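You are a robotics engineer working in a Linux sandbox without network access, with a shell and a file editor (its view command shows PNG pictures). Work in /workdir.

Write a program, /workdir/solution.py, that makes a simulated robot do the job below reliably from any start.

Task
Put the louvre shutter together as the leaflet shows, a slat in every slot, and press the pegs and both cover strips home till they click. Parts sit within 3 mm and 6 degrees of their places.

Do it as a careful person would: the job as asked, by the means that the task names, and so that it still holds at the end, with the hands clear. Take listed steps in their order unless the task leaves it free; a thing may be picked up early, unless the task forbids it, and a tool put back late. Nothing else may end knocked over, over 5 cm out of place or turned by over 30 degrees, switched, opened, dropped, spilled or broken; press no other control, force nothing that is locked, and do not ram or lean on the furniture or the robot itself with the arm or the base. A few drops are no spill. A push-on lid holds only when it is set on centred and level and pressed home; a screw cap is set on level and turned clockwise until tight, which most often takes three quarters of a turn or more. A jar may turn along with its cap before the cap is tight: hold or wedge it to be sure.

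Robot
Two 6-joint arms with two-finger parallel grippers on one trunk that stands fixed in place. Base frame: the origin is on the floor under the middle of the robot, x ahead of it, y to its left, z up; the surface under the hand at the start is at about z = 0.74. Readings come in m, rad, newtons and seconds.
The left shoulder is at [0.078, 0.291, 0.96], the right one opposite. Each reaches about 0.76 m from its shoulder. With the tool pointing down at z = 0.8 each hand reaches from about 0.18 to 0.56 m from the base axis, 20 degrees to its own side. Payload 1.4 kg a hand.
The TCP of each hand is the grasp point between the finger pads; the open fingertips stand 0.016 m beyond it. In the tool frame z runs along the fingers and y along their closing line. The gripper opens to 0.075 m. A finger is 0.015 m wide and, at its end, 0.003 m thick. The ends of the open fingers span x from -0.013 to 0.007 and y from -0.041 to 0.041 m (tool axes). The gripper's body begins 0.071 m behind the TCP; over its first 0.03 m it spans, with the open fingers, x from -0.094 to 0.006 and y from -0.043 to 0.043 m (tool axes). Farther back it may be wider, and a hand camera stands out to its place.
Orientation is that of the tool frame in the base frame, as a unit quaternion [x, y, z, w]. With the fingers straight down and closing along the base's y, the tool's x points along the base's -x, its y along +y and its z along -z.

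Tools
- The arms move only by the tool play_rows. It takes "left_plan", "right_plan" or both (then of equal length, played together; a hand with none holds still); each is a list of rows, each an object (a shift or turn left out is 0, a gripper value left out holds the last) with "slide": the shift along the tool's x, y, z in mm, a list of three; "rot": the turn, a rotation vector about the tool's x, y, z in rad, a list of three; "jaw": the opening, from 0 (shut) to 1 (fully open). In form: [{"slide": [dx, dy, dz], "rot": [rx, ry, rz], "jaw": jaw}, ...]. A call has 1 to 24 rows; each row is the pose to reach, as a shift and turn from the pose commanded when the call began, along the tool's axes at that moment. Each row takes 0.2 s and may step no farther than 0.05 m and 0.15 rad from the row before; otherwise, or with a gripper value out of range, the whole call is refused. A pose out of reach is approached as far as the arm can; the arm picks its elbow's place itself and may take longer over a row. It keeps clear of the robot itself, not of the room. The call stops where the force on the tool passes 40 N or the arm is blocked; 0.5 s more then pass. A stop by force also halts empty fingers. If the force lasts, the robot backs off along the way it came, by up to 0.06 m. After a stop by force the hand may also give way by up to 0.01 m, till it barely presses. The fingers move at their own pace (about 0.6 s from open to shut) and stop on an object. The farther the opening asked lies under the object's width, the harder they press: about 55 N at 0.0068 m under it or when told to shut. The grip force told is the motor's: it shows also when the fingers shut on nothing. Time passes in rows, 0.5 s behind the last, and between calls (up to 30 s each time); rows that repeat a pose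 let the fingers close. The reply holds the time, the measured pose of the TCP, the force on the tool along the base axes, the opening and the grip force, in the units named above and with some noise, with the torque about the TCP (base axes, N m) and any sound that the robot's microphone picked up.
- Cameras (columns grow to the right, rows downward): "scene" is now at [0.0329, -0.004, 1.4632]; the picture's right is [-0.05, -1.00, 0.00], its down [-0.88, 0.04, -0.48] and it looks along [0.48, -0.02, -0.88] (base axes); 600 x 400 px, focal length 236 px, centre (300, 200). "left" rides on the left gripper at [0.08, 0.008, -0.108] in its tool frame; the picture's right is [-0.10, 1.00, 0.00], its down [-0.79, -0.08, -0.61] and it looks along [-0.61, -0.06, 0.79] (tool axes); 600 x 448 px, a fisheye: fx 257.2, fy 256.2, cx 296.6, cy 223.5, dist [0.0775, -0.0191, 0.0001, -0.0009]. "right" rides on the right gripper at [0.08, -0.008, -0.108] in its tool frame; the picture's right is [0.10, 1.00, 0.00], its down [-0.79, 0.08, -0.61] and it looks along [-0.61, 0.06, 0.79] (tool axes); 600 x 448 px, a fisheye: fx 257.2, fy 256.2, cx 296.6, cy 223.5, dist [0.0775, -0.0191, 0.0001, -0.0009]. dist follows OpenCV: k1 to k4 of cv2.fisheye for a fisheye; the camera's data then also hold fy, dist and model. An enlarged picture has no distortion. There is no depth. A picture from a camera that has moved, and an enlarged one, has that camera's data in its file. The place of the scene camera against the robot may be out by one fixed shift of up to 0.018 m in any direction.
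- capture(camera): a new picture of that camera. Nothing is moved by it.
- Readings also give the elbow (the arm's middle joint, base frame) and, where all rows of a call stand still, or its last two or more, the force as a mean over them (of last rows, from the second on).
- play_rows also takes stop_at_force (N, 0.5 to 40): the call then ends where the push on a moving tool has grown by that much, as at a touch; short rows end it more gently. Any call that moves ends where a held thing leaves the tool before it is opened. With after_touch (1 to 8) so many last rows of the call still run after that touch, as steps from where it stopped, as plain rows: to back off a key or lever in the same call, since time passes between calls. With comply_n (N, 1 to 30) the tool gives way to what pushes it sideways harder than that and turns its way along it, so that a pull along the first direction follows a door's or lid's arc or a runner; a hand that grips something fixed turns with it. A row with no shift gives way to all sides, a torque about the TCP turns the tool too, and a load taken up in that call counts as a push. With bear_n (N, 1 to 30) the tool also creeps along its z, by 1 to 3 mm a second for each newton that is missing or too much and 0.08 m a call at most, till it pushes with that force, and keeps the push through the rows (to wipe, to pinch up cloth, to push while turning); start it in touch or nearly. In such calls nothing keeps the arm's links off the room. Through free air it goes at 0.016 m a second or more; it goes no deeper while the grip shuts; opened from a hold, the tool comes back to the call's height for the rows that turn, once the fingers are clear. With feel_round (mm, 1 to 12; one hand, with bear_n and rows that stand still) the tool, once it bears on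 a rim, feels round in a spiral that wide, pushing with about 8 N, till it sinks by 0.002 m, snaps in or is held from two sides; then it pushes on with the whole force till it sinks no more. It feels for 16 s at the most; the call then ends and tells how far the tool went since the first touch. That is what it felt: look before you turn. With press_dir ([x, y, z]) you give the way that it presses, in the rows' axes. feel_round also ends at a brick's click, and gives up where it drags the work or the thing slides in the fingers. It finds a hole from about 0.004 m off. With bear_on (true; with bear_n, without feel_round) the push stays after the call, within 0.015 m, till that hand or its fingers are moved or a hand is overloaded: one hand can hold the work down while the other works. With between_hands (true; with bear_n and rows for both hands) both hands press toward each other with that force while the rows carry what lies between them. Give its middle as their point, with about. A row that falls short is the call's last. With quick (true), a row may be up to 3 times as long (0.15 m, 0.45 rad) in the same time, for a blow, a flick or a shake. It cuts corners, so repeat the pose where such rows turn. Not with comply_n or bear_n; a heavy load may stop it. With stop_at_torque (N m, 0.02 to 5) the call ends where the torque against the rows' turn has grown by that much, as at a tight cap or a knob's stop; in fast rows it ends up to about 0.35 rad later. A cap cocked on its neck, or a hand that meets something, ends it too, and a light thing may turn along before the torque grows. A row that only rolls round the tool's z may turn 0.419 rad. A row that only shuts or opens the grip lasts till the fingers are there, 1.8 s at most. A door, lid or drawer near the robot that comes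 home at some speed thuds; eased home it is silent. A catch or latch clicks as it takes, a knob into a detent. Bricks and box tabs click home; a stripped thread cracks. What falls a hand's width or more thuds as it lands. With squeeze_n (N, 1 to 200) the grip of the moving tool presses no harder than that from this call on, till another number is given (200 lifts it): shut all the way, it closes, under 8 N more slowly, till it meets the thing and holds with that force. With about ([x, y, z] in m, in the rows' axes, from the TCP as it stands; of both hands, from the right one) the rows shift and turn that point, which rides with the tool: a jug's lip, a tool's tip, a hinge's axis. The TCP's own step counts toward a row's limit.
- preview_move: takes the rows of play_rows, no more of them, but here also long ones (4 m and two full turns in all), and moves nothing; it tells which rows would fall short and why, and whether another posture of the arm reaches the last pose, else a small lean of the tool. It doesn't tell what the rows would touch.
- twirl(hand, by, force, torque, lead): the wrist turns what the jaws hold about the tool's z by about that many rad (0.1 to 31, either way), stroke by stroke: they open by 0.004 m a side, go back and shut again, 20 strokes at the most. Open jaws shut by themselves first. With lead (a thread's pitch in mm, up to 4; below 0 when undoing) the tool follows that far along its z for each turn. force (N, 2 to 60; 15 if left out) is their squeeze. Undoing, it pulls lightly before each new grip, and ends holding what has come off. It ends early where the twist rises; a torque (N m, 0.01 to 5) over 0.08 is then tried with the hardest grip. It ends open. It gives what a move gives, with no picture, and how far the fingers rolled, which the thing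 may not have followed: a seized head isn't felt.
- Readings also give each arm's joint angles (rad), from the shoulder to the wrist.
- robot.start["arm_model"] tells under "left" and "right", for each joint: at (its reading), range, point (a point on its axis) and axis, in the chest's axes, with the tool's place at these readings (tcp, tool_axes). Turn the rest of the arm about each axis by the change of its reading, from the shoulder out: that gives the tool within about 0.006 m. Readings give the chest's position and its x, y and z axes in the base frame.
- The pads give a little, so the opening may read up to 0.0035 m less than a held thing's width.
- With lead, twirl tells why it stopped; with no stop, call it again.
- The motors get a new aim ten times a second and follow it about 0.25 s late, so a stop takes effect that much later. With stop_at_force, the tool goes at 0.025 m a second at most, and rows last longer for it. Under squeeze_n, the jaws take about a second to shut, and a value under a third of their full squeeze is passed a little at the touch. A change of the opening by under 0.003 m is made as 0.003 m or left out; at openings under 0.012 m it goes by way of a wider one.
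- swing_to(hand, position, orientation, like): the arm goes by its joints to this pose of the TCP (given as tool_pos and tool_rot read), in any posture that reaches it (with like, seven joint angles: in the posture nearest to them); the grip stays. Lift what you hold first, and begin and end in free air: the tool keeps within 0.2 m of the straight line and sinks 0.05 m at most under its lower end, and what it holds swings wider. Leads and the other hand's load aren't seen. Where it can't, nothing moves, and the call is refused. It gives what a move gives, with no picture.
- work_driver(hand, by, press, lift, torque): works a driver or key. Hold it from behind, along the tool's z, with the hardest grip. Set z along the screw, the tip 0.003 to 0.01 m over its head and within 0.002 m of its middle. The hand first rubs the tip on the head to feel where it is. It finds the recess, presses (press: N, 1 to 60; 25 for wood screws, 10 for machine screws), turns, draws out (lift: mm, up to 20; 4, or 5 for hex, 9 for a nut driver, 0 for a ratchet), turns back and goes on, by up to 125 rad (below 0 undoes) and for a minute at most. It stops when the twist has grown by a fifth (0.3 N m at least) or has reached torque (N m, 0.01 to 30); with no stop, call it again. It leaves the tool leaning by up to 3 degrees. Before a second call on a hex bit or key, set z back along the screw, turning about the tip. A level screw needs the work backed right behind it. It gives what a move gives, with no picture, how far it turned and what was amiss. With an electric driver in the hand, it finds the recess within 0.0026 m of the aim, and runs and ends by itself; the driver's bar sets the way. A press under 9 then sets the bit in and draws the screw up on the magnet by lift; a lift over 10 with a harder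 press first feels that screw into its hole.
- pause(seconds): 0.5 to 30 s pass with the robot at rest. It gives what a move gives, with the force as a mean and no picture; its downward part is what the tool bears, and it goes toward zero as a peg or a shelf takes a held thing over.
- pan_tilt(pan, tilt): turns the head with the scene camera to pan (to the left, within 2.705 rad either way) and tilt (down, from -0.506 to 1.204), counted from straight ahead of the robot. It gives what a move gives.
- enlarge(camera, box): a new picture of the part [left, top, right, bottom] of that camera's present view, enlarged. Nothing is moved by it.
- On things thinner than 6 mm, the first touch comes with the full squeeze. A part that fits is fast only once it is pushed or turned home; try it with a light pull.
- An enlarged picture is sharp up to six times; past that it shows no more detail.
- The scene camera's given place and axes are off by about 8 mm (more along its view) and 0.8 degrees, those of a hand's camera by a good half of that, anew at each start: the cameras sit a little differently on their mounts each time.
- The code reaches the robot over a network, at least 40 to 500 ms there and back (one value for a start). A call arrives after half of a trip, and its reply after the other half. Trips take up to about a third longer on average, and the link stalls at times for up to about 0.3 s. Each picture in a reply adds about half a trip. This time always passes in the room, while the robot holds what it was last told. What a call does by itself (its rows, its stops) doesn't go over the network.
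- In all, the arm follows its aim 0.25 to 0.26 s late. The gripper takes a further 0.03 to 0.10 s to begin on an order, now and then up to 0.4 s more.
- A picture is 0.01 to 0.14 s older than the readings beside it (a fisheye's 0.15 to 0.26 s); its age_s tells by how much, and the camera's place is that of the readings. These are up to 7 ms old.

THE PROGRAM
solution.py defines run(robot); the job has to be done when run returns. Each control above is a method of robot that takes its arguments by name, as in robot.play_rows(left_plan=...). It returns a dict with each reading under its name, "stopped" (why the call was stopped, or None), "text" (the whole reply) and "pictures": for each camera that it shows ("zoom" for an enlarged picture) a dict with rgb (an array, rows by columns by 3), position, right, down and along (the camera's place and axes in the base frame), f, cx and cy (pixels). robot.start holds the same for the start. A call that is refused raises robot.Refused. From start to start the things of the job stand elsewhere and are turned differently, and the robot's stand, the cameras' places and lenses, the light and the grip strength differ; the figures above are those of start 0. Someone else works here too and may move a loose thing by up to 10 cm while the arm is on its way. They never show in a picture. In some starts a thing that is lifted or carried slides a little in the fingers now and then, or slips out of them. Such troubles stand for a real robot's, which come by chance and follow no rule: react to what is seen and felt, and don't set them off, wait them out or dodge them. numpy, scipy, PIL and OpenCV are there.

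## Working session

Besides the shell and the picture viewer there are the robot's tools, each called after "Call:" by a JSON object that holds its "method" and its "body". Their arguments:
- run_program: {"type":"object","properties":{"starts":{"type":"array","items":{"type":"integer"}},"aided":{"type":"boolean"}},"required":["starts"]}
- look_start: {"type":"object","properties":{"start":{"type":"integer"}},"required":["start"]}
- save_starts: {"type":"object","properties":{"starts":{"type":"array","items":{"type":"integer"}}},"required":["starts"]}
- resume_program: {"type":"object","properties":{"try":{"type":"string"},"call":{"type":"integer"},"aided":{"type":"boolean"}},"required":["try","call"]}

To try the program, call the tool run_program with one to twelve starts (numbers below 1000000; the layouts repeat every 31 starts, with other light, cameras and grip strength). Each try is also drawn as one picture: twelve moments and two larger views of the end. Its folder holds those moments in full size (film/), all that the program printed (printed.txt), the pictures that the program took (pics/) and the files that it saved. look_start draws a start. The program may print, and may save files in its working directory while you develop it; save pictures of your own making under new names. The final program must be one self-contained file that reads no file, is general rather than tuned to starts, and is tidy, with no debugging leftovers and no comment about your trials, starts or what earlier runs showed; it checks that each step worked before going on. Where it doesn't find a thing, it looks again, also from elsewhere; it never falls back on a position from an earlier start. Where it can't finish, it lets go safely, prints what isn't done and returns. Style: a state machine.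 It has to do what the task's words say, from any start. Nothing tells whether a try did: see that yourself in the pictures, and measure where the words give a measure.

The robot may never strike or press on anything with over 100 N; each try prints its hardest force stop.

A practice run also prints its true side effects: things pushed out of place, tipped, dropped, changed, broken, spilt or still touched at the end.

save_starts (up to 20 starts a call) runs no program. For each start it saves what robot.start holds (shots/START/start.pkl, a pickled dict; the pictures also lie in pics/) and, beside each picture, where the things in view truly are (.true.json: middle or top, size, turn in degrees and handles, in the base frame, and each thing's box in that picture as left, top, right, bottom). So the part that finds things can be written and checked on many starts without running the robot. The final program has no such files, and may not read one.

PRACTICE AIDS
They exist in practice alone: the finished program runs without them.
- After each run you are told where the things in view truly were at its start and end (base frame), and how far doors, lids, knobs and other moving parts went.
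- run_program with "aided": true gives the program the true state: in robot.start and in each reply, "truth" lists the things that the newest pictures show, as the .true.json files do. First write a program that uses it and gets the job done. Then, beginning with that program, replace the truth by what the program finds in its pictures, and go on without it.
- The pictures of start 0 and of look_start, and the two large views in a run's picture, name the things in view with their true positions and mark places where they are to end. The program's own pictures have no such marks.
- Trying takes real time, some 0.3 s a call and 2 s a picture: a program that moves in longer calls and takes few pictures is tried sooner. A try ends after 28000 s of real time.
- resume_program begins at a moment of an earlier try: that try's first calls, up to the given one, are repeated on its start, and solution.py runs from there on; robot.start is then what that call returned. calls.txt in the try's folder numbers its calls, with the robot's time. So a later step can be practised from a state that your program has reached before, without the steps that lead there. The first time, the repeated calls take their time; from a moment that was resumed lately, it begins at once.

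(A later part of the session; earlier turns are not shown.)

```bash
cd /workdir; cat src/c_vision.py
```

```text
# ---------------------------------------------------------------- the belief

class Belief:
    """A joint Gaussian over the errors of all its members (arms, cameras, parts)."""

    def __init__(self):
        self.cov, self.members = np.zeros((0, 0)), []

    def enrol(self, member, sigma):
        member.at = slice(len(self.cov), len(self.cov) + len(sigma))
        self.cov = np.pad(self.cov, (0, len(sigma)))
        self.members.append(member)
        self.widen(member.at, sigma)

    def widen(self, at, sigma, keep=1.0):
        """Keeps a share of what is known of some errors and adds new doubt to them."""
        keep = np.broadcast_to(keep, len(sigma))
        self.cov[at] *= keep[:, None]
        self.cov[:, at] *= keep
        self.cov[at, at] += np.diag(np.square(sigma))

    def update(self, H, residual):
        """A Kalman update with measurements of unit variance."""
        gain = np.linalg.solve(H @ self.cov @ H.T + np.eye(len(H)), H @ self.cov).T
        error = gain @ residual
        self.cov = self.cov - gain @ H @ self.cov
        self.cov = (self.cov + self.cov.T) / 2
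        for member in self.members:
            member.correct(error[member.at])


class Body:
    """Something rigid, with an uncertain pose on its parent (None: the room)."""

    def __init__(self, belief, T, sigma, parent=None, shape=None, name=''):
        self.belief, self.T, self.parent, self.shape, self.name = belief, T.copy(), parent, shape, name
        belief.enrol(self, sigma)

    def world(self):
        return self.T if self.parent is None else self.parent.world() @ self.T

    def jacobian(self):
        J = np.zeros((6, len(self.belief.cov))) if self.parent is None else self.parent.jacobian()
        J[:, self.at] += adjoint(self.world())
        return J

    def correct(self, error):
        self.T = self.T @ from_twist(error)

    def put(self, parent, T, sigma):
        self.parent, self.T = parent, T.copy()
        self.belief.widen(self.at, sigma, 0.0)

    def doubt(self, sigma):
        self.belief.widen(self.at, sigma)

    def rides_on(self, other):
        return self.parent is other or (isinstance(self.parent, Body) and self.parent.rides_on(other))


def on_plane(distance, angle):
    """The doubt about something that lies flat."""
    return np.array([distance, distance, 0.1 * MM, 0.001, 0.001, angle])


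class ArmModel:
    """Where a tool truly is, given the joint readings.

    The errors are the arm's seat, joint offsets, sag under gravity and slack that changes as it moves.
    """
    SEAT, OFFSET, SAG, SLACK = (slice(6 * i, 6 * i + 6) for i in range(4))
    SLACK_SIGMA = np.array([1.3, 1.0, 1.0, 2.5, 2.2, 2.5]) * MM

    def __init__(self, belief, side, q):
        self.belief, self.side, self.error = belief, side, np.zeros(24)
        self.error[self.SAG] = np.array([0, 0.7, 1.5, 3.5, 0.5, 0]) * MM
        sigma = np.r_[15, 15, 10, 12, 12, 15, 15, 15, 20, 35, 25, 25, 0, 0.6, 1, 3, 3, 0] * MM
        belief.enrol(self, np.r_[sigma, self.SLACK_SIGMA])
        self.q = q
        self.read(q)

    def read(self, q):
        keep = np.exp(-np.abs(q - self.q) / np.array([0.04, 0.2, 0.2, 0.15, 0.1, 0.1]))
        self.error[self.SLACK] *= keep
        self.belief.widen(slice(self.at.stop - 6, self.at.stop), self.SLACK_SIGMA * np.sqrt(1 - keep ** 2), keep)
        self.q, self.load = q, gravity_torques(self.side, chain(self.side, q))
        self.correct(0.0)

    def seat(self):
        return shift(*arm_base(self.side)) @ from_twist(self.error[self.SEAT]) @ shift(*-arm_base(self.side))

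    def bias(self, load):
        return self.error[self.OFFSET] + self.error[self.SAG] * load + self.error[self.SLACK]

    def correct(self, error):
        self.error += error
        self.links = self.seat() @ np.array(chain(self.side, self.q + self.bias(self.load)))

    def world(self):
        return self.links[-1]

    def jacobian(self):
        J, joints = np.zeros((6, len(self.belief.cov))), joint_twists(self.side, self.links)
        J[:, self.at] = np.c_[adjoint(shift(*arm_base(self.side))), joints, joints * self.load, joints]
        return J

    def pose_at(self, q):
        return self.seat() @ forward(self.side, q + self.bias(self.load))

    def rough_joints(self, T):
        """The readings that go with true tool poses (..., 4, 4), with the sag as it is now."""
        return inverse(self.side, inv(self.seat()) @ T) - self.bias(self.load)

    def joints_for(self, T):
        q = inverse(self.side, inv(self.seat()) @ T)
        if np.isnan(q).any():
            raise Setback('a pose is out of reach')
        return q - self.bias(gravity_torques(self.side, chain(self.side, q - self.bias(self.load))))


# ---------------------------------------------------------------- pictures

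def camera_pose(picture):
    U, _, V = np.linalg.svd(np.c_[picture['right'], picture['down'], picture['along']])
    return pose(U @ V, picture['position'])


def sample(image, pixels):
    pixels = np.asarray(pixels, np.float32)
    return cv2.remap(image, pixels[..., 0], pixels[..., 1], cv2.INTER_LINEAR, borderMode=cv2.BORDER_REPLICATE)


class View:
    """A picture and the camera that took it."""

    def __init__(self, picture, camera):
        self.camera, self.rgb = camera, np.float32(picture['rgb'])
        self.size = np.array(self.rgb.shape[1::-1])
        self.focal = np.array([picture['f'], picture.get('fy', picture['f'])])
        self.centre = np.array([picture['cx'], picture['cy']]) - 0.5
        self.dist = picture['dist'] if picture.get('model') == 'fisheye' else None
        self.level = max(np.percentile(self.rgb[::4, ::4, 1], 70), 40) / 120

    def lens(self, points):
        """Pixels of points given in the camera's axes."""
        if self.dist is None:
            return self.centre + self.focal * points[..., :2] / np.maximum(points[..., 2:], MM)
        radius = norm(points[..., :2])
        angle = np.arctan2(radius, points[..., 2])
        bent = angle * np.polyval(np.r_[self.dist[::-1], 1], angle ** 2)
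        return self.centre + self.focal * points[..., :2] * (bent / np.maximum(radius, 1e-9))[..., None]

    def project(self, points):
        return self.lens(apply(inv(self.camera.world()), points))

    def shows(self, pixels, margin=4):
        inside = ((pixels > margin) & (pixels < self.size - 1 - margin)).all(-1)
        return inside if self.dist is None else inside & (norm(pixels - self.centre) < 1.08 * self.focal[0])

    def channel(self, colour, blur):
        return cv2.GaussianBlur(self.rgb @ colour / np.float32(self.level), (0, 0), blur)


def first_hit(eye, rays, shape, T, grow=0.0):
    """How far rays go till they enter a shape; infinite where they miss it."""
    eye, rays = apply(inv(T), eye), rays @ T[:3, :3]
    nearest = np.full(len(rays), np.inf)
    for planes in shape.pieces:
        slope = rays @ planes[:, :3].T
        reach = (grow - planes[:, 3] - planes[:, :3] @ eye) / np.where(np.abs(slope) < 1e-9, 1e-9, slope)
        enter = np.where(slope <= -1e-9, reach, -np.inf).max(1)
        leave = np.where(slope > -1e-9, reach, np.inf).min(1)
        nearest = np.where((enter < leave) & (enter > 0), np.minimum(nearest, enter), nearest)
    return nearest


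class Fit:
    """The pose of a body that lays its edges on those of a picture."""
    FLOOR = np.array([0.15, 0.15, 0.15, 1.5, 1.5, 1.5]) * MM
    CONTRAST = 6.0

    def __init__(self, view, body, others):
        self.view, self.body = view, body
        self.start = inv(view.camera.world()) @ body.world()
        self.H = adjoint(inv(body.world())) @ (body.jacobian() - view.camera.jacobian())
        self.cov = self.H @ body.belief.cov @ self.H.T + np.diag(self.FLOOR ** 2) / 100
        self.others = [(shape, inv(body.world()) @ T, grow, alike) for shape, T, grow, alike in others]
        self.image = view.channel(body.shape.colour, 0.6)
        self.offset, self.info, self.score, self.count = np.zeros(6), np.zeros((6, 6)), 0.0, 0
        self.edges = self.visible_edges(self.offset)

    def visible_edges(self, offset):
        shape, T = self.body.shape, self.start @ from_twist(offset)
        eye, up = inv(T)[:3, 3], self.body.world()[2, :3]
        place, _, _, face, beyond = shape.edges.transpose(1, 0, 2)
        rays = unit(place - eye)
        outline = (rays * beyond).sum(1) > 0.0
        lit = ((face - beyond) @ up > 0.6) & (self.body.name not in ('peg', 'strip'))
        seen = apply(T, place)
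        edges = shape.edges[((rays * face).sum(1) < -0.02) & (outline | lit) & (seen[:, 2] > 0)
                            & self.view.shows(self.view.lens(seen))]
        place, tangent, inward = edges[:, :3].transpose(1, 0, 2)
        rays, distance = unit(place - eye), norm(place - eye)
        outward = unit(np.cross(rays, tangent))
        outward *= -np.sign((outward * inward).sum(1))[:, None]
        past = unit(rays + outward * 2 / self.view.focal[0])
        keep = first_hit(eye, rays, shape, np.eye(4)) > distance - 2 * MM
        for other, U, grow, alike in self.others:
            keep &= first_hit(eye, rays, other, U, grow) > distance + grow
            if alike:
                keep &= np.isinf(first_hit(eye, past, other, U))
        return edges[keep]

    def project(self, offset):
        """Pixels of the edge points, their normals toward the face, and their change with the offset."""
        T = self.start @ from_twist(offset)
        place, tangent, inward = self.edges[:, :3].transpose(1, 0, 2)
        pixels = self.view.lens(apply(T, place))
        G = np.stack([self.view.lens(apply(T, place + 1e-5 * e)) - pixels for e in np.eye(3)], -1) / 1e-5
        normals = unit(np.einsum('nij,nj->ni', G, tangent)) @ [[0, 1], [-1, 0]]
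        normals *= np.sign(np.einsum('ni,nij,nj->n', normals, G, inward))[:, None]
        return pixels, normals, np.concatenate([G, np.cross(place[:, None], G)], -1)

    def guesses(self, count=3):
        """Likely offsets, from scoring many draws on ever sharper pictures."""
        pixels, normals, J = (a[::len(self.edges) // 150 + 1] for a in self.project(np.zeros(6)))
        values, vectors = np.linalg.eigh(self.cov)
        root = vectors * np.sqrt(np.maximum(values, 0))
        moves = (J @ root).reshape(-1, 6)
        values, vectors = np.linalg.eigh(moves.T @ moves / len(pixels))
        root, moves, spread = root @ vectors, moves @ vectors, np.sqrt(np.maximum(values, 1e-9))
        if spread.max() < 1.2:
            return [np.zeros(6)]
        random = np.random.default_rng(0)
        best, jitter = np.zeros((1, 6)), np.full(6, 1.4)
        for blur in np.geomspace(max(spread.max() / 5, 1.5), 1.2, 4):
            image = self.view.channel(self.body.shape.colour, blur)
            slopes = np.dstack(np.gradient(image)[::-1]) * np.float32(blur * 2.5 / 25)
            draws = np.vstack([best, best[np.arange(2500) % len(best)] + random.normal(size=(2500, 6)) * jitter])
            seen = sample(slopes, pixels + (draws @ moves.T).reshape(len(draws), -1, 2))
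            merit = np.tanh((seen * normals).sum(-1)).mean(1) - 0.004 * (draws ** 2).sum(1)
            draws, best = draws[np.argsort(-merit)[:600]], []
            while len(draws) and len(best) < 12:
                best.append(draws[0])
                draws = draws[norm((draws - draws[0]) * spread) > 1.5 * blur]
            best, jitter = np.array(best), np.minimum(0.8 * blur / spread, 0.8)
        return list(best[:count] @ root.T)

    def measure(self, pixels, normals, reach):
        """How far along the normals the picture's edges lie, and how strong they are."""
        steps = np.arange(-reach - 1.5, reach + 1.51, 0.5)
        line = pixels[:, None] + steps[:, None] * normals[:, None]
        along = normals[:, None] @ [[0, 1], [-1, 0]]
        profile = sum(sample(self.image, line + k * along) for k in (-1, 0, 1)) / 3
        slope, steps, rows = profile[:, 4:] - profile[:, :-4], steps[2:-2], np.arange(len(pixels))
        peak = (slope[:, 1:-1] >= slope[:, :-2]) & (slope[:, 1:-1] > slope[:, 2:])
        j = 1 + np.argmax(peak * slope[:, 1:-1] * np.exp(-0.5 * (steps[1:-1] / reach) ** 2), 1)
        a, b, c = slope[rows, j - 1], slope[rows, j], slope[rows, j + 1]
        where = steps[j] + 0.25 * np.clip((a - c) / np.minimum(a - 2 * b + c, -1e-6), -2, 2)
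        return where, np.where(peak[rows, j - 1] & (b > self.CONTRAST), b, 0.0)

    def refine(self, offset):
        """Fits the offset, along with how much too fat the picture shows the body."""
        prior, fat = np.linalg.inv(self.cov), 0.0
        self.edges = self.visible_edges(offset)
        if len(self.edges) < 8:
            return 0.0, offset, np.zeros((6, 6)), np.zeros(6), self.edges
        coarse = max(1.0, 0.3 * MM * self.view.focal[0] / norm(self.start[:3, 3]))
        for reach in np.array([4, 3, 2, 2]) * coarse:
            pixels, normals, J = self.project(offset)
            J = np.einsum('ni,nij->nj', normals, J)
            where, strength = self.measure(pixels, normals, reach)
            target = where + J @ offset
            for _ in range(3):
                miss = target - J @ offset - fat
                weight = np.minimum(strength / 20, 1) / (1 + (2.5 * miss / reach) ** 2) ** 2 * (3 / reach) ** 2
                share = weight / (weight.sum() + 4 / coarse ** 2)
                spare = (J - share @ J).T * weight
                info, pull = spare @ J, spare @ target
                offset = np.linalg.solve(info + prior, pull)
                fat = np.clip(share @ (target - J @ offset), -coarse, coarse)
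        agree = (strength > 0) * np.exp(-0.5 * ((target - J @ offset - fat / 2) / (0.8 * coarse)) ** 2)
        return agree.mean() - 0.002 * offset @ prior @ offset, offset, info, pull, self.edges

    def solve(self):
        if len(self.edges) >= 8:
            results = [self.refine(guess) for guess in self.guesses()]
            self.score, self.offset, self.info, self.pull, self.edges = max(results, key=lambda r: r[0])
            self.count = len(self.edges)
        return self

    def accept(self):
        """Tells the belief what was seen, allowing for small errors that all edge points share."""
        soften = np.linalg.inv(np.eye(6) + self.info * self.FLOOR ** 2)
        info, pull = soften @ self.info, soften @ self.pull
        values, vectors = np.linalg.eigh((info + info.T) / 2)
        root, vectors = np.sqrt(values[values > 1]), vectors[:, values > 1]
        self.body.belief.update((vectors * root).T @ self.H, vectors.T @ pull / root)
```

```bash
cd /workdir; cat src/d_search.py src/e_hand.py src/f_cell.py
```

```text
# ---------------------------------------------------------------- finding things on the bench

CELL = 2 * MM
GRID_ORIGIN, GRID_SIZE = np.array([0.1, -0.7]), (420, 650)
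GRID = GRID_ORIGIN + CELL * np.dstack(np.meshgrid(*map(np.arange, GRID_SIZE)))


def top_view(views, z):
    """The pictures laid on the level plane at height z; columns run along x and rows along y."""
    points = np.dstack([GRID, np.full(GRID.shape[:2], z)])
    image, best = np.zeros(points.shape, np.float32), np.zeros(GRID.shape[:2])
    for view in views:
        pixels = view.project(points)
        merit = np.minimum(pixels, view.size - 1 - pixels).min(-1) * view.focal[0] ** 2
        image[merit > best] = sample(view.rgb, pixels)[merit > best]
        best = np.maximum(best, merit)
    return image / np.float32(views[0].level)


def cells(points):
    """Rows and columns of the grid under points."""
    index = np.clip(np.nan_to_num((points[..., :2] - GRID_ORIGIN) / CELL + 0.5), 0, np.array(GRID_SIZE) - 1).astype(int)
    return index[..., 1], index[..., 0]


def outline(points):
    """The convex outline of points, as a polygon on the grid."""
    return cv2.convexHull(np.int32(np.round((points[:, :2] - GRID_ORIGIN) / CELL)))


def disc(radius):
    size = 2 * round(radius / CELL) + 1
    return cv2.getStructuringElement(cv2.MORPH_ELLIPSE, (size, size))


def woodiness(image):
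    """Above 0 for wood, below 0 for the green that covers most of a top view's middle."""
    tint = (image[..., 0] - image[..., 1]) / (image[..., 0] + image[..., 1] + 20)
    middle = (np.abs(GRID - (0.5, -0.12)) < (0.13, 0.25)).all(-1)
    return tint - np.percentile(tint[middle], 30) - 0.055


def find_bars(image, colour, length, width, count, row=(0,)):
    """The best places (merit, x, y, yaw) in a top view for a wooden rectangle, or for a row of them side by side."""
    side = int(np.hypot(*GRID_SIZE))
    value, wood = image @ np.float32(colour), np.clip(woodiness(image) * 30, -1, 1)
    layers = np.dstack([cv2.Sobel(value, -1, 1, 0) / 80, cv2.Sobel(value, -1, 0, 1) / 80, wood])
    long, wide = round(length / CELL), max(1, round(width / CELL))
    found = []
    for yaw in np.linspace(0, np.pi, round(0.6 * long) + 10, endpoint=False):
        back = np.c_[rot((0, 0, yaw))[:2, :2], np.zeros(2)]
        back[:, 2] = np.array(GRID_SIZE) / 2 - back[:, :2] @ (side / 2, side / 2)
        turned = cv2.warpAffine(cv2.transform(layers, rot((0, 0, -yaw))), back, (side, side),
                                flags=cv2.INTER_LINEAR | cv2.WARP_INVERSE_MAP)
        along, across, wood = cv2.split(np.clip(turned, -1, 1))
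        along, across = cv2.blur(along, (1, wide)), cv2.blur(across, (long, 1))
        merit = 3 * cv2.blur(wood, (long, wide)) - 3
        for sign in (1, -1):
            merit += np.roll(cv2.dilate(sign * across, np.ones((3, 1))), sign * wide // 2, 0)
            merit += 0.7 * np.roll(cv2.dilate(sign * along, np.ones((1, 5))), sign * long // 2, 1)
        merit = cv2.GaussianBlur(sum(np.roll(merit, -round(y / CELL), 0) for y in row) / len(row) / 3.4, (0, 0), 0.8)
        for v, u in np.argwhere((merit > 0.4) & (merit >= cv2.dilate(merit, np.ones((9, 9))))):
            found.append((merit[v, u], *(GRID_ORIGIN + CELL * (back @ (u, v, 1))), yaw))
    found, best = np.array(sorted(found, reverse=True)).reshape(-1, 4), []
    while len(found) and len(best) < count:
        best.append(found[0])
        local = (found[:, 1:3] - found[0, 1:3]) @ rot((0, 0, found[0, 3]))[:2, :2]
        found = found[(np.abs(local[:, 0]) > length / 2) | (np.abs(local[:, 1]) > max(0.8 * width, 18 * MM))]
    return best


class Bench:
    """A map of the bench without the kit: its free top, and what stands on it or beside it."""
    WALL_GAP = 25 * MM

    def __init__(self, views, known):
        image = cv2.GaussianBlur(top_view(views, TABLE), (0, 0), 0.8)
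        green = np.uint8((woodiness(image) < 0) & (image[..., 1] > 1.15 * image[..., 2]))
        green = cv2.morphologyEx(cv2.morphologyEx(green, cv2.MORPH_CLOSE, disc(4 * MM)), cv2.MORPH_OPEN, disc(4 * MM))
        x, y = GRID[..., 0], GRID[..., 1]
        rows = np.abs(y[:, 0] + 0.05) < 0.3
        self.front = np.percentile(np.where(green, x, 9).min(1)[rows], 30)
        columns = (x[0] > self.front + 0.02) & (x[0] < 0.9)
        self.left_edge = np.percentile(np.where(green, y, -9).max(0)[columns], 75)
        eye, hidden = views[0].camera.world()[:3, 3], np.zeros_like(green)
        for points in known:
            cv2.fillConvexPoly(hidden, outline(eye + (points - eye) * ((TABLE - eye[2]) / (points - eye)[:, 2:])), 1)
        on_top = (x > self.front) & (y < self.left_edge)
        other = np.uint8(on_top & ((green | cv2.dilate(hidden, disc(6 * MM))) == 0))
        other = cv2.morphologyEx(other, cv2.MORPH_OPEN, disc(6 * MM))
        tall = cv2.dilate(cv2.morphologyEx(other, cv2.MORPH_OPEN, disc(0.05)), disc(0.03)) & other
        tall = (tall > 0) & (x > 0.55) | (y > self.left_edge + self.WALL_GAP)
        self.to_low, self.to_tall, self.room = (CELL * cv2.distanceTransform(np.uint8(~taken), cv2.DIST_L2, 5)
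                                                for taken in (other > 0, tall, (other > 0) | ~on_top))


# ---------------------------------------------------------------- the hands

def tool_down(yaw, position, pitch=0.0):
    """Fingers down, the camera toward the robot at yaw 0; a pitch above 0 lifts the camera."""
    return flat(*position, yaw) @ DOWN @ turn(y=pitch)


class Hand:
    """An arm with its gripper and camera; it takes true poses and works against its joints' friction."""
    FINGERS, PALM, LINKS = {s: finger_shape(s) for s in (-1, 1)}, palm_shape(), link_shapes()
    FRICTION = np.array([4.9, 7.5, 2.6, 3.5, 4.0, 3.1]) * MM
    FLEX = np.array([0.216, 0.054, 0.012, 0.025, 0.127, 0.07])
    BACKLASH = np.array([2.1, 0, 0, 0, 0, 0]) * MM
    MOST_YIELD, ARMS_APART = 0.18, 38 * MM

    def __init__(self, cell, name):
        self.cell, self.name, self.side = cell, name, SIDE[name]
        start = cell.robot.start
        self.aim = self.motors = self.motors_of(start)
        self.arm = ArmModel(cell.belief, self.side, self.aim)
        self.mount = inv(forward(self.side, self.aim)) @ camera_pose(start['pictures'][name])
        self.camera = Body(cell.belief, self.mount, np.array([5, 5, 5, 8, 8, 8]) * MM, self.arm)
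        self.view = View(start['pictures'][name], self.camera)
        self.lag, self.drag, self.backlash = np.zeros((3, 6))
        self.calibrated = self.adrift = False
        self.held = self.way_out = None
        self.rest = inverse(self.side, tool_down(0, (0.19, 0.3 * self.side, 1.0), -0.15))
        self.rest[0] = 0.0 if name == 'left' else -1.0
        self.read(start)

    def motors_of(self, reply):
        """The joint readings, refined by the finer reading of the tool's place."""
        q = np.delete(reply[self.name + '_joint angles'], 2)
        links = chain(self.side, q)
        J = joint_twists(self.side, links, links[-1][:3, 3])[:3]
        return q + J.T @ np.linalg.solve(J @ J.T + 0.01 * np.eye(3), reply[self.name + '_tool_pos'] - links[-1][:3, 3])

    def sense(self, motors):
        """The links stay behind their motors by backlash, and by flex under the motors' torque."""
        self.backlash = np.clip(self.backlash + 0.8 * (motors - self.motors), -self.BACKLASH, self.BACKLASH)
        self.motors = motors
        self.arm.read(motors - self.FLEX * (self.aim - motors) - self.backlash)

    def read(self, reply):
        self.sense(self.motors_of(reply))
        self.width, self.force = reply[self.name + '_grip_width'], np.array(reply[self.name + '_force'])

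    def tool(self):
        return self.arm.world()

    def solids(self):
        """Shapes and poses of everything on this arm that can hide something."""
        T, pad = self.tool(), self.held.shape.half[1] if self.held else self.width / 2
        return ([(shape, T @ shift(y=s * pad)) for s, shape in self.FINGERS.items()]
                + [(self.PALM, T)] + [(shape, self.arm.links[i]) for i, shape in self.LINKS.items()])

    def spheres(self, T, q, opening):
        """Centres (N, spheres, 3) and radii of spheres round the hand and the arm, for N poses."""
        local = SPHERES[:, :3] + np.multiply.outer(np.broadcast_to(opening, len(T)), np.outer(SPHERES[:, 4], EY) / 2)
        hand = local @ T[:, :3, :3].transpose(0, 2, 1) + T[:, None, :3, 3]
        q = q + self.arm.bias(self.arm.load)
        out = np.stack([np.cos(q[:, 0]), -self.side * np.sin(q[:, 0]), 0 * q[:, 0]], -1)
        upper, fore = (out * np.sin(a)[:, None] + EZ * np.cos(a)[:, None]
                       for a in (q[:, 1], q[:, 1] + q[:, 2] - FOREARM_BEND))
        elbow = arm_base(self.side) + 0.02 * out + UPPER_ARM * upper
        arm = np.stack([elbow - 0.09 * upper] + [elbow + FOREARM * fore * k / 3 for k in range(4)], 1)
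        return np.concatenate([hand, apply(self.arm.seat(), arm)], 1), np.r_[SPHERES[:, 3], [0.062] * 5]

    def bulk(self, T=None):
        """Centres and radii of spheres that the other arm has to keep out of, now or at another pose."""
        T = self.tool() if T is None else T
        centres, radii = self.spheres(T[None], self.arm.rough_joints(T[None]), self.width)
        load = apply(T @ self.held.T, self.held.shape.hull()) if self.held else np.zeros((0, 3))
        return np.vstack([centres[0], load]), np.r_[radii + self.ARMS_APART, [15 * MM] * len(load)]

    def would_see(self, T, points):
        """The share of some points that the camera has in view, above the gripper, at tool poses (..., 4, 4)."""
        cameras = T @ self.mount
        pixels = self.view.lens((points - cameras[..., None, :3, 3]) @ cameras[..., :3, :3])
        return (self.view.shows(pixels, 30) & (pixels[..., 1] < 0.68 * self.view.size[1])).mean(-1)

    def play(self, aims, jaw=None, step=35 * MM, hold=1, **options):
        """Runs the motors' aim through joint angles; tells whether it got through unstopped."""
        path = []
        for a, b in zip([self.aim] + list(aims), aims):
            for count in itertools.count(1):
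                part = [a + (b - a) * i / count for i in range(count + 1)]
                poses = [forward(self.side, q) for q in part]
                moves = np.array([twist(A, B) for A, B in zip(poses, poses[1:])])
                if norm(moves[:, :3]).max() <= step and norm(moves[:, 3:]).max() <= min(0.14, 8 * step):
                    break
            path += part[1:]
        jaw_row = 2 * len(path) // 3
        path += path[-1:] * hold
        for first in range(0, len(path), 24):
            part, origin = path[first:first + 24], forward(self.side, self.aim)
            moves = [twist(origin, forward(self.side, q)) for q in part]
            rows = [{'slide': (d[:3] / MM).tolist(), 'rot': d[3:].tolist()} for d in moves]
            if jaw is not None and first <= jaw_row < first + 24:
                rows[jaw_row - first]['jaw'] = float(np.clip(jaw / OPENING, 0, 1))
            reply = self.cell.call('play_rows', **{self.name + '_plan': rows}, **options)
            ended = bool(reply['stopped']) or 'out of reach' in reply['text']
            self.aim = self.aim_shown(reply) if ended else part[-1]
            self.adrift |= ended
            for hand in self.cell.hands:
                hand.read(reply)
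            if ended:
                return False
        return True

    def aim_shown(self, reply):
        """Where the motors aim after a call that ended early, by their readings and the force they bear."""
        motors, force = self.motors_of(reply), np.array(reply[self.name + '_force'])
        return motors + self.lag + (self.give(-force) if norm(force) > 4 else self.give(self.weight() * EZ))

    def weight(self):
        return self.held.weight if self.held else 0.0

    def give(self, force):
        """How far the soft joints yield to a force on the tool."""
        return force @ joint_twists(self.side, self.arm.links, self.tool()[:3, 3])[:3] / STIFFNESS * (1 + self.FLEX)

    def drive(self, goals, force=0 * EZ, **how):
        """Goes through joint readings, aiming ahead for friction and load, and beyond for a push."""
        if self.adrift and norm(self.force) < 4:
            self.aim = self.arm.q + self.lag + self.give(self.weight() * EZ) + self.FRICTION * self.drag
            self.adrift = False
        give, aims = self.give(force + self.weight() * EZ), []
        give *= self.MOST_YIELD / max(np.abs(give).max(), self.MOST_YIELD)
        for goal, last in zip(goals, [self.arm.q] + goals):
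            self.drag = np.clip(self.drag + (goal - last) / 0.001, -1, 1)
            aims.append(goal + self.lag + give + self.FRICTION * self.drag)
        return self.play(aims, **how)

    def go(self, goals, learn=0.85, **how):
        """Goes through joint readings in the open, and learns how far the joints stay behind there."""
        if not self.drive(goals, **how):
            raise Setback(f'the {self.name} hand was stopped on its way')
        behind = (goals[-1] - self.arm.q) * (np.abs(self.drag) > 0.9)
        self.lag = np.clip(self.lag + learn * behind, -0.05, 0.05)
        self.adrift |= learn > 0 and np.abs(behind).max() > 0.06

    def straight(self, poses, pace):
        """Joint readings along straight lines through some poses."""
        goals = []
        for A, B in zip([self.tool()] + list(poses), poses):
            d = twist(A, B)
            count = int(np.ceil(max(norm(d[:3]) / pace, norm(d[3:]) / 0.1, 1)))
            goals += [self.arm.joints_for(between(A, B, (i + 1) / count)) for i in range(count)]
        return goals

    def line(self, *poses, pace=10 * MM, learn=0.5, **how):
        self.go(self.straight(poses, pace), learn, step=pace + 6 * MM, **how)

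    def push(self, T, force):
        """Aims so far beyond a pose that the soft joints push with that force when held there."""
        return self.drive([self.arm.joints_for(T)], force, step=8 * MM)

    def relax(self):
        """Takes the push off."""
        self.drag = np.zeros(6)
        self.drive([self.arm.q], step=15 * MM)

    def grip(self, opening, squeeze=200):
        return self.play([self.aim], jaw=opening, hold=2, squeeze_n=squeeze)


# ---------------------------------------------------------------- the robot and what it sees

PALE = {'stile', 'rail', 'slat', 'strip'}


class Part(Body):
    """A part of the kit or a stand; `seat` is its place in the shutter once it has been put there."""

    def __init__(self, belief, name, shape, grasps=None):
        super().__init__(belief, np.eye(4), np.zeros(6), None, shape, name)
        self.grasps, self.found, self.seat, self.origin = grasps, False, None, None
        self.weight = 8 * shape.half.prod() * 5000

    def known(self):
        return self.found and (not isinstance(self.parent, Part) or self.parent.known())

    def place(self, parent, T, sigma):
        """Sets its pose in the room, and lets it ride on a parent from now on."""
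        self.put(parent, T if parent is None else inv(parent.world()) @ T, sigma)


class Seat:
    """A place in the shutter: a pose on a host stile, the way in, and how far the part goes along it."""

    def __init__(self, name, host, local, way, depth, mouths=()):
        self.name, self.host, self.local, self.way, self.depth = name, host, local, np.array(way), depth * MM
        self.mouths, self.part, self.turn, self.done, self.snaps = np.array(mouths), None, np.eye(4), False, 0

    def direction(self):
        return self.host.world()[:3, :3] @ self.way

    def outside(self, distance):
        """The shift, in the seat's own axes, of a part that still has that far to go."""
        return shift(*-distance * self.way @ self.local[:3, :3])


class Kit:
    """The parts, the stands that they come in, and the seats in the order of the leaflet."""

    def __init__(self, belief):
        def parts(count, name, shape, grasps, *details):
            grasps = grasps(shape, *details)
            return [Part(belief, name, shape, grasps) for _ in range(count)]

        places = (0, -30, 30, -60, 60, -90, 90, -120, 120)
        self.stiles = [parts(1, 'stile', stile_shape(side), bar_grasps, places, False)[0] for side in (1, -1)]
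        self.rails = parts(2, 'rail', rail_shape(), bar_grasps, (0, -20, 20, -40, 40), True)
        self.pegs = parts(4, 'peg', peg_shape(), peg_grasps)
        self.slats = parts(9, 'slat', slat_shape(), slat_grasps)
        self.strips = parts(2, 'strip', strip_shape(), strip_grasps)
        self.holder = Part(belief, 'peg holder', stand_shape((68, 20, 11), solid=True))
        self.rack = Part(belief, 'slat rack', stand_shape((52, 160, 12)))
        self.trestle = Part(belief, 'strip rack', stand_shape((56, 46, 8)))
        self.stock(self.holder, self.pegs, (32, 0, 0), 14.5, (0.4, 0.4, 0.3, 15, 15, 0))
        self.stock(self.rack, self.slats, (0, 33, 0), 16, (1.5, 0.5, 0.2, 20, 2, 8))
        self.stock(self.trestle, self.strips, (0, 57, 0), 13, (1.5, 1.5, 1, 2, 2, 10))
        self.bars = self.stiles + self.rails
        self.parts = self.bars + self.pegs + self.slats + self.strips + [self.holder, self.rack, self.trestle]
        first, second = self.stiles
        across, slant = turn(z=np.pi / 2), turn(y=SLOT_SLANT)
        self.seats = [Seat('stile', first, np.eye(4), -EZ, 0)]
        ends = (RAIL_X, -RAIL_X)
        self.seats += [Seat('rail', first, shift(x, -STILE_Y) @ across, EY, 26, [(x, 0, 0)]) for x in ends]
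        self.seats += [Seat('stile', first, shift(y=-2 * STILE_Y), EY, 26, [(x, -2 * STILE_Y, 0) for x in ends])]
        self.seats += [Seat('peg', stile, shift(x, side * (PEG_Y - STILE_Y), 8 * MM), -EZ, 28.5)
                       for x in ends for stile, side in ((first, 1), (second, -1))]
        self.seats += [Seat('slat', first, shift(x, -STILE_Y, 16 * MM) @ slant @ shift(z=-19.33 * MM) @ across,
                            -slant[:3, 2], 38) for x in SLOT_X]
        self.seats += [Seat('strip', stile, shift(0, side * (PIN_Y - STILE_Y), 21 * MM), -EZ, 10)
                       for stile, side in ((first, 1), (second, -1))]
        self.frame_seats, self.slat_seats = self.seats[:4], self.seats[8:17]

    @staticmethod
    def stock(stand, parts, pitch, height, sigma):
        """Sets parts in a row on their stand; the measures are in mm and mrad."""
        for k, part in enumerate(parts):
            place = np.array(pitch) * (k - (len(parts) - 1) / 2) + height * EZ
            part.put(stand, shift(*place * MM), np.array(sigma) * MM)
            part.found = True

    def carried_by(self, parent):
        return [part for part in self.parts if part.parent is parent]

    def planned(self, seat):
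        """A seat's pose on the first stile, in a true frame."""
        return seat.local if seat.host is self.stiles[0] else self.seats[3].local @ seat.local

    def seat_pose(self, seat, square=True):
        """Where a part belongs, given the frame as it truly lies; the second stile may follow askew rails."""
        first, second = self.stiles
        T = seat.host.world() @ seat.local
        if seat is self.frame_seats[3] and not square:
            tips = [apply(inv(T) @ rail.world(), [(s * 86 * MM, 0, 0) for s in (-1, 1)]) for rail in self.rails]
            return T @ shift(np.mean([ends[ends[:, 1].argmin(), 0] for ends in tips]))
        if seat in self.slat_seats:
            other = second.world() @ shift(y=2 * STILE_Y) @ seat.local
            skew = (inv(first.world()) @ second.world())[0, 3] / (2 * STILE_Y)
            return pose(rot((0, 0, skew)) @ T[:3, :3], (T + other)[:3, 3] / 2)
        return T

    def to_go(self, seat, part):
        """How far the hindmost end of a part still has to go into a seat."""
        span = {'stile': RAIL_X, 'slat': 60 * MM, 'strip': PIN_X}.get(part.name, 0)
        ends = apply(part.world(), [(s * span, 0, 0) for s in (-1, 1)])
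        return ((self.seat_pose(seat)[:3, 3] - ends) @ seat.direction()).max()

    def skew(self, seat, part):
        """How far a bar in a seat is turned on the bench from where it belongs."""
        return abs(twist(self.seat_pose(seat) @ seat.turn, part.world())[5])

    def suiting(self, seat):
        if seat.name == 'stile':
            return [self.stiles[seat is not self.seats[0]]]
        return [part for part in self.parts if part.name == seat.name]

    def layout(self, *without):
        return {part: part.world() for part in self.parts if part.known() and part not in without}


class Cell:
    """The link to the robot, with the belief about its arms, its cameras and the parts."""

    def __init__(self, robot):
        self.robot, self.belief, self.snaps = robot, Belief(), 0
        self.left, self.right = self.hands = [Hand(self, name) for name in SIDE]
        self.kit = Kit(self.belief)
        self.head = self.overview = None

    def other(self, hand):
        return self.left if hand is self.right else self.right

    def call(self, control, **arguments):
        reply = getattr(self.robot, control)(**arguments)
        self.snaps += len(re.findall('snap|click', str(reply.get('heard'))))
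        return reply

    def picture(self, camera, box=None):
        if box is None:
            return self.robot.capture(camera=camera)['pictures'][camera]
        return self.robot.enlarge(camera=camera, box=[int(v) for v in box])['pictures']['zoom']

    def hand_view(self, hand, points=None):
        """The whole picture of a hand's camera, or one enlarged round some points."""
        box = None
        if points is not None:
            pixels = hand.view.project(points)
            span = np.clip(np.ptp(pixels, axis=0).max(), 120, 320)
            low = np.clip((pixels.min(0) + pixels.max(0) - span) / 2, 0, hand.view.size - span)
            box = np.r_[low, low + span]
        picture = self.picture(hand.name, box)
        q = inverse(hand.side, camera_pose(picture) @ inv(hand.mount))
        if np.abs(q - hand.motors).max() < 0.02:
            hand.sense(q)
        return View(picture, hand.camera)

    def scene_view(self, points=None):
        """The whole scene picture, or one enlarged round some points."""
        if points is None:
            picture = self.picture('scene')
            if self.head is None:
                mount = Body(self.belief, flat(*picture['position'], 0), np.array([0, 0, 12, 14, 14, 0]) * MM)
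                self.head = Body(self.belief, inv(mount.T) @ camera_pose(picture), np.zeros(6), mount)
            self.overview = View(picture, self.head)
            return self.overview
        pixels, size = self.overview.project(points), self.overview.size
        span = size * np.clip((np.ptp(pixels, axis=0) / size).max(), 1 / 6, 1)
        low = np.clip((pixels.min(0) + pixels.max(0) - span) / 2, 0, size - span)
        return View(self.picture('scene', np.r_[low, low + span]), self.head)

    def fit(self, view, body):
        """Fits a body to a picture, leaving out edges that are hidden or lie before wood of the same shade."""
        others = [(part.shape, T, -0.3 * MM, {'slat'} != {body.name, part.name} <= PALE)
                  for part, T in self.kit.layout(body).items()]
        for hand in self.hands:
            margin = 6 * MM if view.camera is not hand.camera else 0.2 * MM if body is hand.held else 0.7 * MM
            others += [(shape, T, margin, False) for shape, T in hand.solids()]
        return Fit(view, body, others).solve()

    def see(self, view, body, least=None):
        """Looks for a body near where it is believed to be; tells whether it is there, or None if it is hidden."""
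        fit, least = self.fit(view, body), least or (0.45 if body.name == 'slat' else 0.55)
        SEEN.append(f'{body.name}:{fit.score:.2f}/{fit.count}/{norm(fit.offset[:3]) * 1e3:.1f}')  #dbg
        if fit.score >= least:
            fit.accept()
        return fit.score >= least or (None if fit.count < 30 else False)

    def find_fingers(self, hand):
        """Finds how the hand's camera sits, from the outline of the open fingers."""
        jaws = Body(self.belief, np.eye(4), np.zeros(6), hand.arm, open_jaws_shape())
        fit = Fit(self.hand_view(hand, apply(hand.tool(), 1.15 * jaws.shape.edges[:, 0])), jaws, []).solve()
        if fit.score > 0.4:
            fit.accept()
        return fit.score > 0.4
```

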